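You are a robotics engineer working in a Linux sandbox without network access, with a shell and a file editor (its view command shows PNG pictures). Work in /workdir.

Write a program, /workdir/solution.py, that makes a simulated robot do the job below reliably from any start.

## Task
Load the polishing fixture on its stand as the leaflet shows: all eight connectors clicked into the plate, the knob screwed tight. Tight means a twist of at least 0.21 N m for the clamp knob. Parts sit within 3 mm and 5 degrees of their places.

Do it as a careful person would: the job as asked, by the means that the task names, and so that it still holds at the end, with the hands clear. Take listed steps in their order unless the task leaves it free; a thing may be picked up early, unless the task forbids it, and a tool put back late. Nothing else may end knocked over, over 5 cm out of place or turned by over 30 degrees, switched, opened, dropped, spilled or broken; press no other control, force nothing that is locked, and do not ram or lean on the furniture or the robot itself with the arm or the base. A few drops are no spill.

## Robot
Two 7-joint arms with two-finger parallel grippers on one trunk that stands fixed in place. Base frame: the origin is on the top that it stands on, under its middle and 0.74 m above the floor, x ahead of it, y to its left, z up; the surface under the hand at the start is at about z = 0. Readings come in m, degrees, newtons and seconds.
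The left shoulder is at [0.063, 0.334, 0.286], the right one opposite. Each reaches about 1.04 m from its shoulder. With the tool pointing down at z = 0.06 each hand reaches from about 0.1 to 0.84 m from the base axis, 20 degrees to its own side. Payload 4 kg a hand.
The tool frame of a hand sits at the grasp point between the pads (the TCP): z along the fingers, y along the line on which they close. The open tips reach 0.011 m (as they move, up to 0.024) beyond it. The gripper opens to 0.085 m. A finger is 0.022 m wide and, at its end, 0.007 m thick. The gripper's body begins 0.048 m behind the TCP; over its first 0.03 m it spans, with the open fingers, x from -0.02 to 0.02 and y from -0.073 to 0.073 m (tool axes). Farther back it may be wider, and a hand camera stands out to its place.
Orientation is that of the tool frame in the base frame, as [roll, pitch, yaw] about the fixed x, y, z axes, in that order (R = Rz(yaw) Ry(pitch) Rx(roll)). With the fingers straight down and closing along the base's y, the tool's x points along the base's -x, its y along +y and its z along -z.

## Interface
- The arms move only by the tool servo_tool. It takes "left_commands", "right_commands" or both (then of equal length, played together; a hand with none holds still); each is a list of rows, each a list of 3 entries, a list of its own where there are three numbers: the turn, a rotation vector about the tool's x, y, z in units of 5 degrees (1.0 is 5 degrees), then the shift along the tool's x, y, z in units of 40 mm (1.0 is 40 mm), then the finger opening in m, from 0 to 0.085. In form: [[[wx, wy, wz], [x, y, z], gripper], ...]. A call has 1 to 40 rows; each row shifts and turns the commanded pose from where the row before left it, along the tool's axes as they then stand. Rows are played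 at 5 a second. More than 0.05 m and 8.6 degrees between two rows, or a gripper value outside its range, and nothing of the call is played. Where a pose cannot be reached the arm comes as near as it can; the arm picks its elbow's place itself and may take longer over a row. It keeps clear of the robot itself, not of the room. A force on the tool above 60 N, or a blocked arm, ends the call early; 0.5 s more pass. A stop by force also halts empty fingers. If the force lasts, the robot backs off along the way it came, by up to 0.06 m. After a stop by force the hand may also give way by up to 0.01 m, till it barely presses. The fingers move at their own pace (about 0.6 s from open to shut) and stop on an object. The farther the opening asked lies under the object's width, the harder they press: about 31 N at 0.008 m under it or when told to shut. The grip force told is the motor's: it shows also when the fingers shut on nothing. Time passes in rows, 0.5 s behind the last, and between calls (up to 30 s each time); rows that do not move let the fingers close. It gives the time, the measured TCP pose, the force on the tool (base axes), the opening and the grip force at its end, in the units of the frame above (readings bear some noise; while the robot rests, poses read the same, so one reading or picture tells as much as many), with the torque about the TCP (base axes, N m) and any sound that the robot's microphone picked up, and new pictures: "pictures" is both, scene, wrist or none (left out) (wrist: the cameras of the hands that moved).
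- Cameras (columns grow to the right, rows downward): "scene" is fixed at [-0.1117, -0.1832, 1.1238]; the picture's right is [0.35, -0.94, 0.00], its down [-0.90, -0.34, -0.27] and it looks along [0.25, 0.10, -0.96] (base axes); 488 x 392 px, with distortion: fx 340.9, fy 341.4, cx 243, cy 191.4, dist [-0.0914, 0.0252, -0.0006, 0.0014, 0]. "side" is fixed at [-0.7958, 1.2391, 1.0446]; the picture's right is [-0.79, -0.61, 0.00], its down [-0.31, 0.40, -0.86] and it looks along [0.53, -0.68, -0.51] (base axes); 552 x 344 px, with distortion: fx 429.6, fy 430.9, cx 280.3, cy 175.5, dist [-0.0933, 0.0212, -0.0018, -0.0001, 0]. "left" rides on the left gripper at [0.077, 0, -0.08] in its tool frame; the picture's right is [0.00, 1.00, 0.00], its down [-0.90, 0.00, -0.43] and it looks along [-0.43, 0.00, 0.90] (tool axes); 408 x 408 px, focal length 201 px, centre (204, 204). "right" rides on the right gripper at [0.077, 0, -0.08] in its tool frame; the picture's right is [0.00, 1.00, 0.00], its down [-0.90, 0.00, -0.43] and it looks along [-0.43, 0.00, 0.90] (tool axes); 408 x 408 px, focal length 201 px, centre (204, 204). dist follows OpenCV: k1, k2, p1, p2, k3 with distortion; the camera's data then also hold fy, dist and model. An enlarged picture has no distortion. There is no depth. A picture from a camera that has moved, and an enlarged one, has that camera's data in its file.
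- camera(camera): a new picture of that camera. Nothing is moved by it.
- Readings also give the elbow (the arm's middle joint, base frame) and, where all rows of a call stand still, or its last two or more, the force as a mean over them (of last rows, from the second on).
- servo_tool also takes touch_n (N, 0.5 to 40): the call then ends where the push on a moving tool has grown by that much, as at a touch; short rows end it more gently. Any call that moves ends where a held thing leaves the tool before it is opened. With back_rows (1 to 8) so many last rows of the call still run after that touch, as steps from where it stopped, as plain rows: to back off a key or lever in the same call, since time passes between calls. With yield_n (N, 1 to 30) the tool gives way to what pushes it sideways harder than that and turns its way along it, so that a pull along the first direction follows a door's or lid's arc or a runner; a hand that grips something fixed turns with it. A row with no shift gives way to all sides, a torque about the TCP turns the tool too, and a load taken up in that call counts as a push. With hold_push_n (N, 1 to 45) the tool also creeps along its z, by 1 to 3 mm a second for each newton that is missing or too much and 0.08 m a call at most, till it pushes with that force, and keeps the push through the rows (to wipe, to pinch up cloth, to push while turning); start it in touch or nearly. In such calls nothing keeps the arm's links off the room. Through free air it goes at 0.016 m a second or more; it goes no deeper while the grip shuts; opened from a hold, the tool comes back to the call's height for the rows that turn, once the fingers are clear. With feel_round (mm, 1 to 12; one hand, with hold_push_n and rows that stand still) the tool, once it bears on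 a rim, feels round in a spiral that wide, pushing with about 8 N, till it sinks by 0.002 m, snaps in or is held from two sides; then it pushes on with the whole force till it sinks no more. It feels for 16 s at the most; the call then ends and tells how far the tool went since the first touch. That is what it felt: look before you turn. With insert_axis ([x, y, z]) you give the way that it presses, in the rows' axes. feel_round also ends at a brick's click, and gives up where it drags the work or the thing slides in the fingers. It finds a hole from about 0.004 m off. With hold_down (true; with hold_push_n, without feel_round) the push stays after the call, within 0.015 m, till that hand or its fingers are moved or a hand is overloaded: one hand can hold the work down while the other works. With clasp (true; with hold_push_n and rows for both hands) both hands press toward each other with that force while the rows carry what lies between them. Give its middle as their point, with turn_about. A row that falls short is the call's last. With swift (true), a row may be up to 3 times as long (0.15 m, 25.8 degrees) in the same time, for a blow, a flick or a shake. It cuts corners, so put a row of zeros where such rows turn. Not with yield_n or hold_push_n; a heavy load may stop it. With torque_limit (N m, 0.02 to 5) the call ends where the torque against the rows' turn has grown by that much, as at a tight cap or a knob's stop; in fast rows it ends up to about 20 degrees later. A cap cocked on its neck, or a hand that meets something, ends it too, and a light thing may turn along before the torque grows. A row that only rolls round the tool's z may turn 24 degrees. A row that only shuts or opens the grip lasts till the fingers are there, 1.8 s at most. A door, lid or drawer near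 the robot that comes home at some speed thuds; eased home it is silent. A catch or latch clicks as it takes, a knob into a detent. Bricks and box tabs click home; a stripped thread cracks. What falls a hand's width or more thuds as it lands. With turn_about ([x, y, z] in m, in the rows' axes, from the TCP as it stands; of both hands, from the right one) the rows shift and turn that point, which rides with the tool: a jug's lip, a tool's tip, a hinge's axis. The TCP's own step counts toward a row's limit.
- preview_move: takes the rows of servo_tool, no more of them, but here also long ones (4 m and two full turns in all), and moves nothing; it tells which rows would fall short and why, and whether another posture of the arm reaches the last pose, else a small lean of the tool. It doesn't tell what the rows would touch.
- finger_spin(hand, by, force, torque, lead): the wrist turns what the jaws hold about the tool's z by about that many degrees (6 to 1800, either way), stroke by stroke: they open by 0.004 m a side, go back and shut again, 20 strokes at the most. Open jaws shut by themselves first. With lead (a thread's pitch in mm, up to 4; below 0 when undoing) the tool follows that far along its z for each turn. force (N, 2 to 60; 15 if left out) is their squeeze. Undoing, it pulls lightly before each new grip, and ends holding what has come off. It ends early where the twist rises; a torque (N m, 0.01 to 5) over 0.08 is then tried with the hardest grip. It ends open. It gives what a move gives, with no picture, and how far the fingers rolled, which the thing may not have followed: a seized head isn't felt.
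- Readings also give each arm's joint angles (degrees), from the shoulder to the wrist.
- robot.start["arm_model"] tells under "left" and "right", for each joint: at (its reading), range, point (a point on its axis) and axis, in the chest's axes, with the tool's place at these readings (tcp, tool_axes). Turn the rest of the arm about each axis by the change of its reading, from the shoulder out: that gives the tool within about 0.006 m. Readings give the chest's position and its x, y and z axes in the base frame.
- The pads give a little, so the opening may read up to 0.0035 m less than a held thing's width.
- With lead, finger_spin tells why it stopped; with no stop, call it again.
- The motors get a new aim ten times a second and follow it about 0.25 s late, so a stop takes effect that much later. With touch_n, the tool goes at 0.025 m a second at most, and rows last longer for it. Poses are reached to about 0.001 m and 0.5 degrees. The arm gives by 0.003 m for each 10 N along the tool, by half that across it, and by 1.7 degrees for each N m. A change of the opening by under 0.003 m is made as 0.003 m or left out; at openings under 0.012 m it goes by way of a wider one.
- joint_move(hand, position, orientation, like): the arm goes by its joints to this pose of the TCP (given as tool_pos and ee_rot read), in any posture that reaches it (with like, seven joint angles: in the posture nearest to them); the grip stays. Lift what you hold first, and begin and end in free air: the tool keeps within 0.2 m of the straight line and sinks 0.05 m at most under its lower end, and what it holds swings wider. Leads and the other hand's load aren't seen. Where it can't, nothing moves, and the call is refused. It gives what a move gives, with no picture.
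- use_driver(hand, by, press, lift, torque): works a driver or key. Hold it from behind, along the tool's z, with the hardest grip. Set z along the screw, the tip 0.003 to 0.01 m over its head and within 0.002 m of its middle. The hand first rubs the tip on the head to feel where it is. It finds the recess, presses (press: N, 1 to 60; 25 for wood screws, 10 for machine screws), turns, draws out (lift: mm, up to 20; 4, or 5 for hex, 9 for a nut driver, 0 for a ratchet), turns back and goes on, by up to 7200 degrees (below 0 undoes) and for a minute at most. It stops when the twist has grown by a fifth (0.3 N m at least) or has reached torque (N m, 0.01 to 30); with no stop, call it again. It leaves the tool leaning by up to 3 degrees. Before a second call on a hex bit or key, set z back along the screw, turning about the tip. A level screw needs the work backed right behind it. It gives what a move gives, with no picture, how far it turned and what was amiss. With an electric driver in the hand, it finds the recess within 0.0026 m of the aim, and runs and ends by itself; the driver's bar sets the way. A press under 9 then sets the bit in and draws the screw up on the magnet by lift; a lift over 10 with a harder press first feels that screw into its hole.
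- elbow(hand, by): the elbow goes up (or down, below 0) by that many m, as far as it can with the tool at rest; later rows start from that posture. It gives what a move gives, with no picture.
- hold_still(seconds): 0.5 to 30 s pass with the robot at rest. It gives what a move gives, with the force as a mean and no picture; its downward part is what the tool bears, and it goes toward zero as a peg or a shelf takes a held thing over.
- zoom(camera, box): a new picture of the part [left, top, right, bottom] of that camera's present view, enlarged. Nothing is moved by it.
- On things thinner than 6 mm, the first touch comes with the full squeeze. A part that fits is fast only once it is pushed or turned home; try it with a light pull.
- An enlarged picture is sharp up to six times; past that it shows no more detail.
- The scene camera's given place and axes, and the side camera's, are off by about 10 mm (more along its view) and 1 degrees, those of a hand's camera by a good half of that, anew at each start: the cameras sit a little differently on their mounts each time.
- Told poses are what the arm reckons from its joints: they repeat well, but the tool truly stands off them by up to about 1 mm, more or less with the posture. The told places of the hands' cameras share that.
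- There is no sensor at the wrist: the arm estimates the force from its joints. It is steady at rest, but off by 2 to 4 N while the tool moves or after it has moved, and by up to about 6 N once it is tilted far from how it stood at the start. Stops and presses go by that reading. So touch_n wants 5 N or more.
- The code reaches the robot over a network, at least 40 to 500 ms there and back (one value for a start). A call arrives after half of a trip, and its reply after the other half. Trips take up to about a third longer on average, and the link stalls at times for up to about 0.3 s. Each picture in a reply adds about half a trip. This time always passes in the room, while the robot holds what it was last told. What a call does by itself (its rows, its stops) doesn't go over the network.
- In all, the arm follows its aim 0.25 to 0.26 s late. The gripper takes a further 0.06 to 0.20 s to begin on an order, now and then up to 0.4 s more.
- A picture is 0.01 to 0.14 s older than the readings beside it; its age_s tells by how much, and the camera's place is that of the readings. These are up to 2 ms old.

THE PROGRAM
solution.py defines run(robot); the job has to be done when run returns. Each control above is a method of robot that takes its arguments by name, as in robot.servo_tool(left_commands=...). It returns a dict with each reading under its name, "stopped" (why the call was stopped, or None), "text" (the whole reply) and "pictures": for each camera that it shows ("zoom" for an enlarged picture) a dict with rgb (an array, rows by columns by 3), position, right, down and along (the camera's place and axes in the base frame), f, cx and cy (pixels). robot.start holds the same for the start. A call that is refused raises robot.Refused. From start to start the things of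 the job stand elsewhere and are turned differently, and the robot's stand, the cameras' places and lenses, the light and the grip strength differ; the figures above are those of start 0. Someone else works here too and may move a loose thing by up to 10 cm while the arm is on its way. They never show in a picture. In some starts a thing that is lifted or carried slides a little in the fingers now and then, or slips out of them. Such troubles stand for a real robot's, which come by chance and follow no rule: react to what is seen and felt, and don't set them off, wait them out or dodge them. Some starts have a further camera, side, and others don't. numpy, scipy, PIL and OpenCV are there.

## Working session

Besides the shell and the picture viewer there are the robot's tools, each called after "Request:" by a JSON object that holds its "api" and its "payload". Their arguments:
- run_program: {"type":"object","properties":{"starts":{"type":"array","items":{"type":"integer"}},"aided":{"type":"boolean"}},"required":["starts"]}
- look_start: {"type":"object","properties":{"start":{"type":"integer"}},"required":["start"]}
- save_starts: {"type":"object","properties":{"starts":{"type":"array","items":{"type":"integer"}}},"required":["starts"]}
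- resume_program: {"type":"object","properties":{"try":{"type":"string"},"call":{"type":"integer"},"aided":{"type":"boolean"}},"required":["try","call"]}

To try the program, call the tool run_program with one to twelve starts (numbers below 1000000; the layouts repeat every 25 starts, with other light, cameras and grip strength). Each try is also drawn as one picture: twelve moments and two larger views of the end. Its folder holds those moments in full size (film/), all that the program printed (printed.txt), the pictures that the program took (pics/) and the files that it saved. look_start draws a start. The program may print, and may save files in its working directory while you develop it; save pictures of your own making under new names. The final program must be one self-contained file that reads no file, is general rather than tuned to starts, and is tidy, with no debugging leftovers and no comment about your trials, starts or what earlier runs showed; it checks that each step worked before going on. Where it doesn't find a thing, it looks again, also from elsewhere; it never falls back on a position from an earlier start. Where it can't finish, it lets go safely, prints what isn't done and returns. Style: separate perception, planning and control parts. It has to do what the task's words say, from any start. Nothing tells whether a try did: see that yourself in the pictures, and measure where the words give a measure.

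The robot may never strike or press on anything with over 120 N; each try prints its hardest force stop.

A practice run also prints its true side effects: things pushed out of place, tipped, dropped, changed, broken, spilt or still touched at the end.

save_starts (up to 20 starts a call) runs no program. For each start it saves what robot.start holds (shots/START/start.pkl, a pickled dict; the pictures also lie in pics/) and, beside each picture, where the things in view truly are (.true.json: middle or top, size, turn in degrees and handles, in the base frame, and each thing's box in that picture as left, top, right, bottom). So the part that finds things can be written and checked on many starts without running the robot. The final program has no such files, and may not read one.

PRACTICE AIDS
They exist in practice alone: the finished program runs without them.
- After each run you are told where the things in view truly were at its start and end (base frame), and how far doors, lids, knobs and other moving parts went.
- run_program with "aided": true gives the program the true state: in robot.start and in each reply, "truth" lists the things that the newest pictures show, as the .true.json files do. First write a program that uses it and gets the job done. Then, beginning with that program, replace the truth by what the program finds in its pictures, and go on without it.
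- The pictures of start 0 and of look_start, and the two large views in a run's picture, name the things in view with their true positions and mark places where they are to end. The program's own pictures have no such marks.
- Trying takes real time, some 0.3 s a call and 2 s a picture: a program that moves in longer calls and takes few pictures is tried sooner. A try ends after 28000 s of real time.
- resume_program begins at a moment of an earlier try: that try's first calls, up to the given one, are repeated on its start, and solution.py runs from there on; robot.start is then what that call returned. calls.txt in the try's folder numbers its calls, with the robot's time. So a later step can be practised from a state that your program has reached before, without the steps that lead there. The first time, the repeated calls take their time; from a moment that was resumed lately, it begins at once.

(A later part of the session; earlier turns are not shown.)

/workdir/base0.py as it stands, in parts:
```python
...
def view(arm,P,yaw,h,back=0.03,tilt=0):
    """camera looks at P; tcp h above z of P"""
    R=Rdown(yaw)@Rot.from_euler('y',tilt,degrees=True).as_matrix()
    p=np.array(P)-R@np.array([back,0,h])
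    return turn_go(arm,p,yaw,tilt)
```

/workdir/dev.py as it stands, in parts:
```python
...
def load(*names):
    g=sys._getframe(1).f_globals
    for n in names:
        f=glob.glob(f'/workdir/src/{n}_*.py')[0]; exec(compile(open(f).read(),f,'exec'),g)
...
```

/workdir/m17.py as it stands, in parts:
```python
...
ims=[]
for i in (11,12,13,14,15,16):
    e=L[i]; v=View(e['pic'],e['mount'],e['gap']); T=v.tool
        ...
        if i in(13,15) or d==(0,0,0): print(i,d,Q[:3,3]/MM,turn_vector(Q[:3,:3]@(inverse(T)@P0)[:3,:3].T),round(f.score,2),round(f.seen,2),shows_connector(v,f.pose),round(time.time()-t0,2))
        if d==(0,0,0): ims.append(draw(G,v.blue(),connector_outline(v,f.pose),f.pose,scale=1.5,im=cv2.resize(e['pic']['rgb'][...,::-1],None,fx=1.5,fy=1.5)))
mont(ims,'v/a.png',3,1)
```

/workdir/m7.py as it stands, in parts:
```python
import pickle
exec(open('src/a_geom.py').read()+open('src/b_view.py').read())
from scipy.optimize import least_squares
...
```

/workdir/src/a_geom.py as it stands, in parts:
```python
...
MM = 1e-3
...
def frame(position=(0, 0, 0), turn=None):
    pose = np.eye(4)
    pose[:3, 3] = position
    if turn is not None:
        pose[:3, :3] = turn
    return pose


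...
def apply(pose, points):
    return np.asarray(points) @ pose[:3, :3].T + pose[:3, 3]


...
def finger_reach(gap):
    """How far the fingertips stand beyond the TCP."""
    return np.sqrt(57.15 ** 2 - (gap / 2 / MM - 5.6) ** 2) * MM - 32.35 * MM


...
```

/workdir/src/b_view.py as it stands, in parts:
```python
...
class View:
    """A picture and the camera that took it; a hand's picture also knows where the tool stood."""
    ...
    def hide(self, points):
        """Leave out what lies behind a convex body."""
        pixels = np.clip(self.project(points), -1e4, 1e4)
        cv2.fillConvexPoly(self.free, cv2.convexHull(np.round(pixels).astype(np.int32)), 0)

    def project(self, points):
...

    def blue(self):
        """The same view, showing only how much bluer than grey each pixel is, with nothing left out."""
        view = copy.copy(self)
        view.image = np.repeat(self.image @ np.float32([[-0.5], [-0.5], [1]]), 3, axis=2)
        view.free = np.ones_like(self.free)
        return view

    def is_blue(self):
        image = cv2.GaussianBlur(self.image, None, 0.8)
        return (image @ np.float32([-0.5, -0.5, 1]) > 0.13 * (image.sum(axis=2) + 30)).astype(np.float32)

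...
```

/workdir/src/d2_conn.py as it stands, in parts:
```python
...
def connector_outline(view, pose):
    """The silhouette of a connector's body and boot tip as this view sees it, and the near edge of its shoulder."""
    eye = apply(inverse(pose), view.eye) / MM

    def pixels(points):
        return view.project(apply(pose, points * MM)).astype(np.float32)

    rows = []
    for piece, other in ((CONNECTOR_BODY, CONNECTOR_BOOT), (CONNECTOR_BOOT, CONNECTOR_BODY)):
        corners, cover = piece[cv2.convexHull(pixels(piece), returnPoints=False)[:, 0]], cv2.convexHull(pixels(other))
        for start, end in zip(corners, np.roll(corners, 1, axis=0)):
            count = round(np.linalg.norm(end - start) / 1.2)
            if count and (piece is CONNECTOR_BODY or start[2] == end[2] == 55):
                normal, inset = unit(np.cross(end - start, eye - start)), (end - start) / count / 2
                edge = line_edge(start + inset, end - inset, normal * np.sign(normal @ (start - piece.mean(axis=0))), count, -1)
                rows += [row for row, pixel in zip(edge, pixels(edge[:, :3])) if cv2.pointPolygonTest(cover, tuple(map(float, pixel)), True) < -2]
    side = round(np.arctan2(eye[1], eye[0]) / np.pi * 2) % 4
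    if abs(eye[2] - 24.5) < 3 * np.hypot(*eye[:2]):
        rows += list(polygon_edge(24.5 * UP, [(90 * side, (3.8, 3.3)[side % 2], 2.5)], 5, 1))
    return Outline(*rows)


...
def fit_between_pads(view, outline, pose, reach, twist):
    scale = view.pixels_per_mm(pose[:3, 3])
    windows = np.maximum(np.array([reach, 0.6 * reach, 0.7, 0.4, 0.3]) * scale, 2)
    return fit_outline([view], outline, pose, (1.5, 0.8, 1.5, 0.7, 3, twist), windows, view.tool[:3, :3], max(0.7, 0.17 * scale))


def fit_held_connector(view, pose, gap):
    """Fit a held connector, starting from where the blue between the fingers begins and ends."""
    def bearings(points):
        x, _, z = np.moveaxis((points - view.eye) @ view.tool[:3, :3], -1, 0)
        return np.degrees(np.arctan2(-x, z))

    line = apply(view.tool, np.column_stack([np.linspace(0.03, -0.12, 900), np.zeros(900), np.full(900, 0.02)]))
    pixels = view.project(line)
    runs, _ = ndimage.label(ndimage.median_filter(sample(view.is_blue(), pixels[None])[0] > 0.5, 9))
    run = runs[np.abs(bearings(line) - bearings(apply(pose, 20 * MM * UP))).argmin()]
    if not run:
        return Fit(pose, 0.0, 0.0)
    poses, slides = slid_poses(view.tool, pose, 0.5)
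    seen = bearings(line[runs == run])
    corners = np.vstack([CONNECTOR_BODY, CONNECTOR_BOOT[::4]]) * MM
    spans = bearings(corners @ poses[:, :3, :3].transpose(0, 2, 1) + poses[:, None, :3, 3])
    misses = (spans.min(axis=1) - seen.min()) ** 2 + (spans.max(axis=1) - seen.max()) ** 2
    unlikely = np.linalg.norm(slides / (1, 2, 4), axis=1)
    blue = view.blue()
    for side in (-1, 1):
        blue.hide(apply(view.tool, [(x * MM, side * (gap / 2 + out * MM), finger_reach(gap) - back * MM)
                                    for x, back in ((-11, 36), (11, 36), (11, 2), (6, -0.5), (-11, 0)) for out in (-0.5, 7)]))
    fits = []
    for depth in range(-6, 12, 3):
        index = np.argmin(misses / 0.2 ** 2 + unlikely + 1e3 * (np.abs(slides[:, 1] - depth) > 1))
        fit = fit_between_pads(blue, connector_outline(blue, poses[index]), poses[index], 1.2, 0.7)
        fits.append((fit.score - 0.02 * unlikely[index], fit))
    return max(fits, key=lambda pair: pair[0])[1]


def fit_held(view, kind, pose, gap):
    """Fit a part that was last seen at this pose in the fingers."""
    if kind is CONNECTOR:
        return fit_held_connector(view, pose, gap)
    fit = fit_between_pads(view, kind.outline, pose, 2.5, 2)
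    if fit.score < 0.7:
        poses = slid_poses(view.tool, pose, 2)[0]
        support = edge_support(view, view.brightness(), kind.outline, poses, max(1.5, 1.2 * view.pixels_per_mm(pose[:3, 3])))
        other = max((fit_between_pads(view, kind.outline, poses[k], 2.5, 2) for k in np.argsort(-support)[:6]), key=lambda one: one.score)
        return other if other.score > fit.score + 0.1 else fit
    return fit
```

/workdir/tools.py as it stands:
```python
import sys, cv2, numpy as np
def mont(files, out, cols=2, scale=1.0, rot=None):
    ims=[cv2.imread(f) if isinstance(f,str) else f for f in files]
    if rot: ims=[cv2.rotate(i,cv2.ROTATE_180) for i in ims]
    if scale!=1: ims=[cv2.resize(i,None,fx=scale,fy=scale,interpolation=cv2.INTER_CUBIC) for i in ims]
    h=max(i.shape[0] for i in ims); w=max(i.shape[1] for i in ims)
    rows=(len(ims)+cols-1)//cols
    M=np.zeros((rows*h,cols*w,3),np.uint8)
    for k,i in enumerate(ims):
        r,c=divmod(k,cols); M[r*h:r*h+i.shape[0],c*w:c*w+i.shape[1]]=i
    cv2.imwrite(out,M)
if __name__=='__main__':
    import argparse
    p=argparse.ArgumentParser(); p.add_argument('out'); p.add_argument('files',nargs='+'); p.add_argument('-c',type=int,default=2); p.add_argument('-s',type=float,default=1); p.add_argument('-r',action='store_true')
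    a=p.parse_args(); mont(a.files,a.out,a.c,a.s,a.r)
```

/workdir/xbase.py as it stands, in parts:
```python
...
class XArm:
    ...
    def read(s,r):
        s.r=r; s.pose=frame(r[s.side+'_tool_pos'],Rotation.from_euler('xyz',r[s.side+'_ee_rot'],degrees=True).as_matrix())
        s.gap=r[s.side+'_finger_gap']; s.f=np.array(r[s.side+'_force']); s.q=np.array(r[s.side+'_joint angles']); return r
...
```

View /workdir/v/a.png

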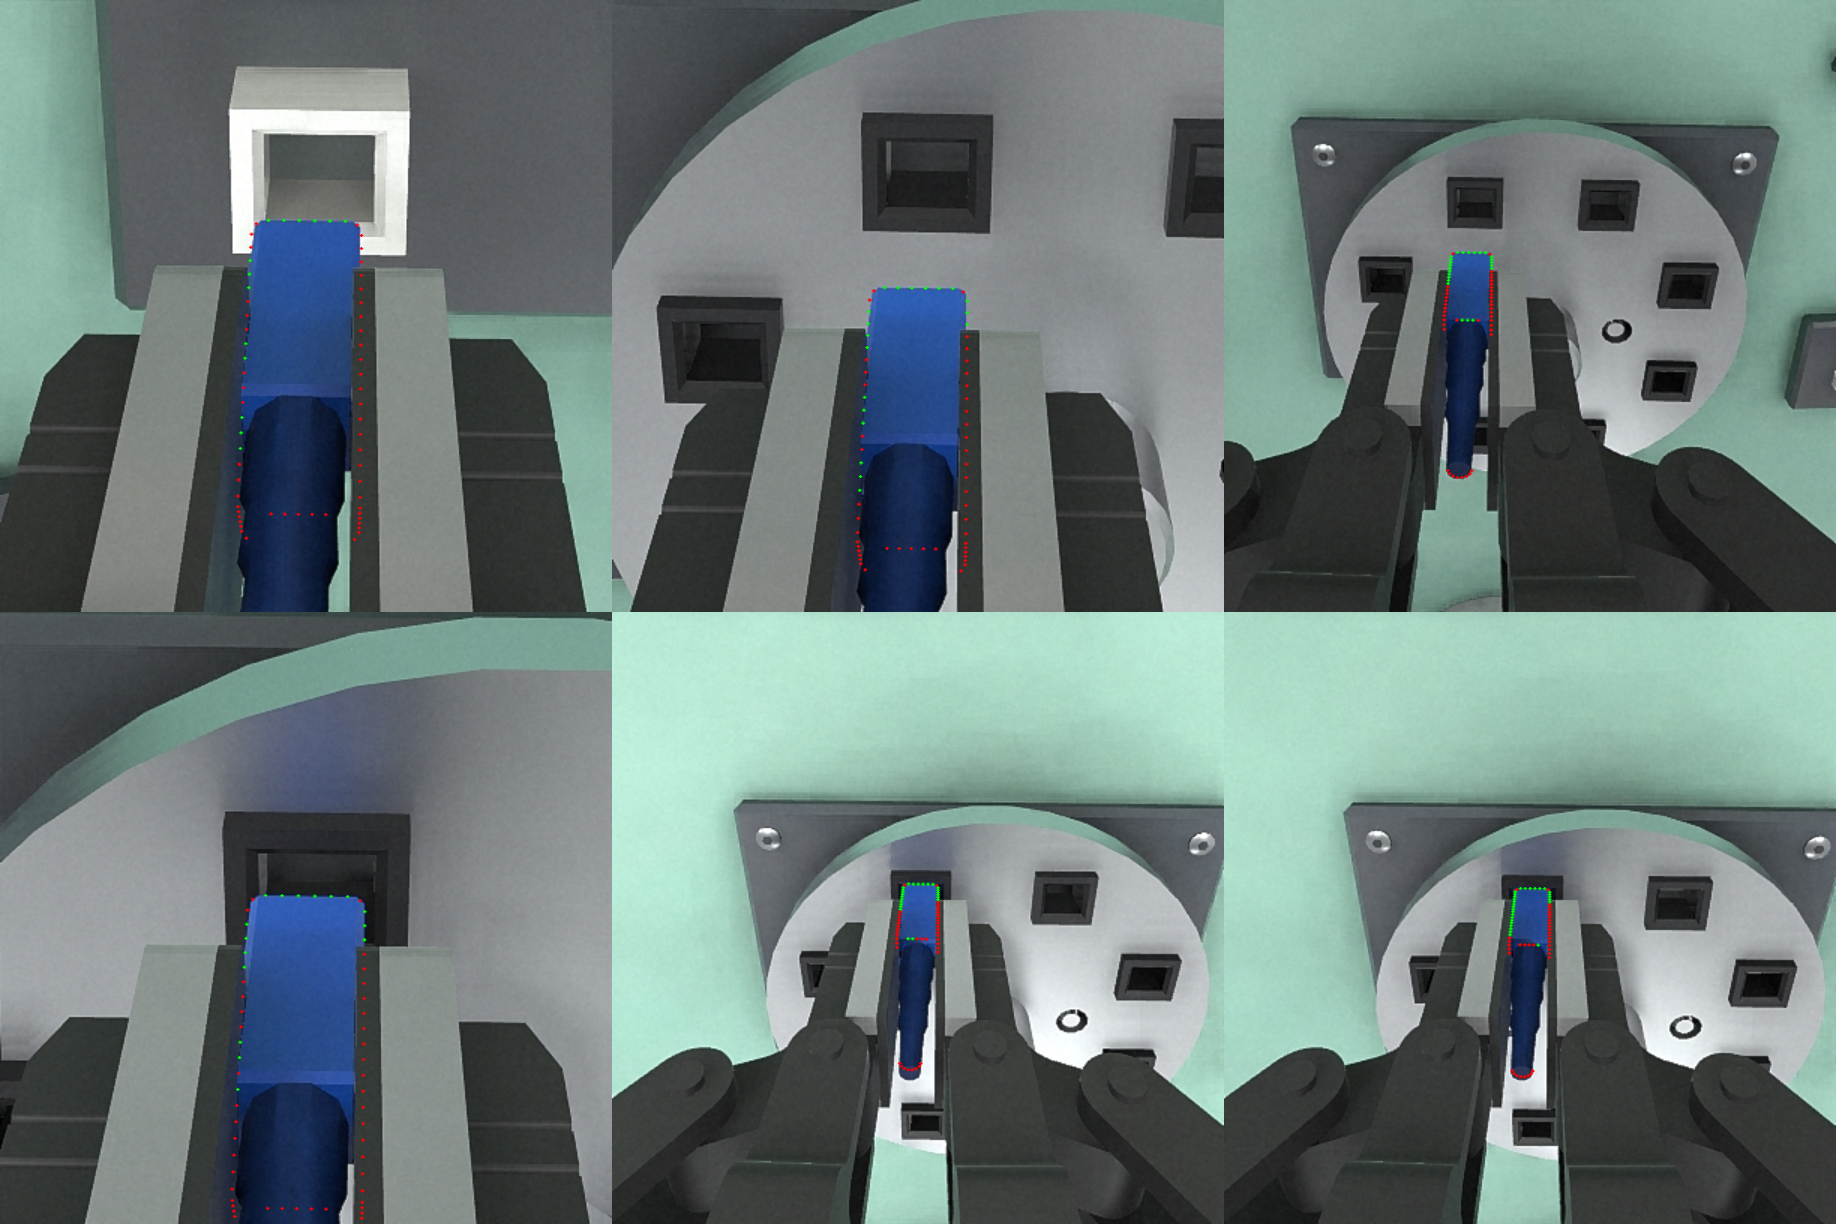

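```bash
cd /workdir && cat > m18.py <<'EOF'
from dev import *
load('a','b','c','d','d2'); G=globals()
L=[e for e in pickle.load(open('runs/009_start0/log.pkl','rb'))+pickle.load(open('runs/010_start0/log.pkl','rb')) if 'pic' in e]
ims=[]
for i in (13,15,16):
    e=L[i]; v=View(e['pic'],e['mount'],e['gap']); T=v.tool
    P0=T@frame((0,0,.040),np.array([[0,1,0],[1,0,0],[0,0,-1.]])); u=v.project(apply(P0,[0,0,.055])).astype(int)
    print(i,u,e['pic']['rgb'][u[1]-14:u[1]+14:3,u[0]].tolist())
    ims.append(cv2.resize(e['pic']['rgb'][u[1]-50:u[1]+20,u[0]-25:u[0]+25,::-1],None,fx=8,fy=8,interpolation=cv2.INTER_CUBIC))
e=L[8]; ims.append(cv2.resize(e['pic']['rgb'][190:295,270:345,::-1],None,fx=5.33,fy=5.33,interpolation=cv2.INTER_CUBIC))
mont(ims,'v/a.png',4,1)
EOF
python3 m18.py
```

```text
13 [156 316] [[17, 34, 67], [17, 34, 68], [33, 44, 77], [33, 43, 69], [31, 42, 67], [29, 41, 63], [139, 173, 162], [134, 169, 156], [133, 169, 155], [128, 165, 150]]
15 [198 310] [[25, 46, 87], [24, 44, 84], [30, 45, 82], [47, 59, 95], [48, 60, 95], [40, 48, 70], [229, 232, 239], [226, 231, 235], [214, 219, 221], [188, 191, 196]]
16 [198 310] [[22, 37, 76], [21, 40, 75], [27, 40, 73], [46, 55, 86], [44, 56, 86], [38, 45, 66], [219, 225, 227], [214, 220, 223], [215, 220, 222], [206, 211, 213]]
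```

View /workdir/v/a.png

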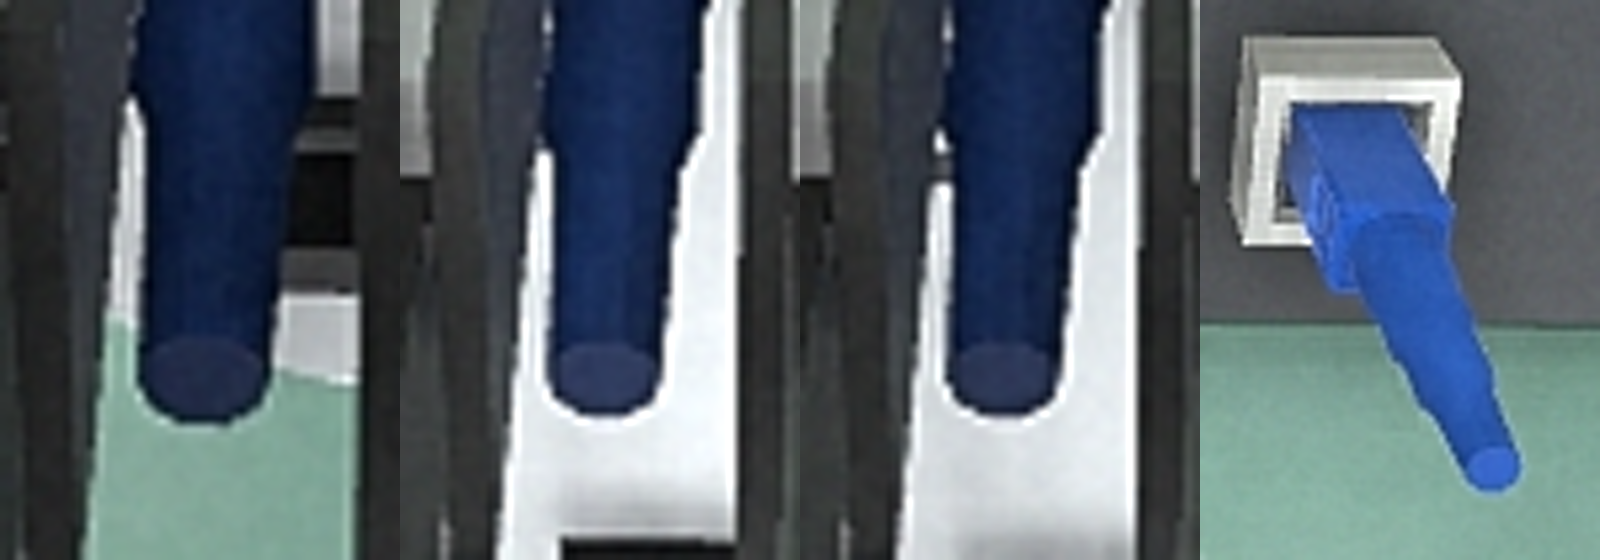

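```bash
cd /workdir && python3 - <<'EOF'
p='src/b_view.py'; s=open(p).read()
a=s.index("    def blue(self)"); b=s.index("    def is_blue")
s=s[:a]+s[b:]
s=s.replace("> 0.13 * (image","> 0.11 * (image")
open(p,'w').write(s)
p='src/d2_conn.py'; s=open(p).read()
s=s.replace("count, -1)\n                rows +=","count)\n                rows +=")
a=s.index("    blue = view.blue()"); b=s.index("def fit_held(view")
s=s[:a]+'''    view = copy.copy(view)
    view.free = np.ones_like(view.free)
    for side in (-1, 1):
        view.hide(apply(view.tool, [(x * MM, side * (gap / 2 + out * MM), finger_reach(gap) - back * MM)
                                    for x, back in ((-11, 36), (11, 36), (11, 2), (6, -0.5), (-11, 0)) for out in (-0.7, 7)]))
    start = poses[np.argmin(misses / 0.25 ** 2 + unlikely)]
    return fit_between_pads(view, connector_outline(view, start), start, 1.0, 0.7)


'''+s[b:]
open(p,'w').write(s)
p='m17.py'; s=open(p).read()
s=s.replace("v.blue()","v").replace("(11,12,13,14,15,16)","(13,15,16)")
open(p,'w').write(s)
EOF
python3 m17.py
```

```text
13 (0, 0, 0) [-0.41  0.02 40.49] [-0.01 -1.34  0.05] 0.62 0.44 True 0.24
13 (0, -3, 0) [-0.18  0.04 40.11] [ 0.01 -1.47  0.06] 0.62 0.44 True 0.13
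13 (2, 0, 0) [ 0.54  0.08 38.9 ] [ 0.01 -1.98  0.05] 0.62 0.44 True 0.13
13 (0, -6, 10) [ 0.51  0.08 38.94] [ 0.01 -1.98  0.05] 0.62 0.44 True 0.13
13 (0, 0, -6) [-0.26  0.03 40.22] [-0.   -1.49  0.06] 0.62 0.44 True 0.13
15 (0, 0, 0) [-1.19 -0.2  41.54] [-0.04 -3.42  0.03] 0.48 0.44 True 0.13
15 (0, -3, 0) [-0.28 -0.1  40.02] [-0.03 -3.97  0.03] 0.59 0.44 True 0.13
15 (2, 0, 0) [ 0.31 -0.05 39.04] [-0.01 -4.3   0.03] 0.59 0.44 True 0.13
15 (0, -6, 10) [ 0.87  0.02 38.1 ] [ 0.01 -4.66  0.04] 0.59 0.44 True 0.13
15 (0, 0, -6) [-1.17 -0.2  41.52] [-0.04 -3.41  0.03] 0.48 0.44 True 0.13
16 (0, 0, 0) [-2.04  0.09 40.62] [-0.   -4.2   0.02] 0.48 0.38 True 0.13
```

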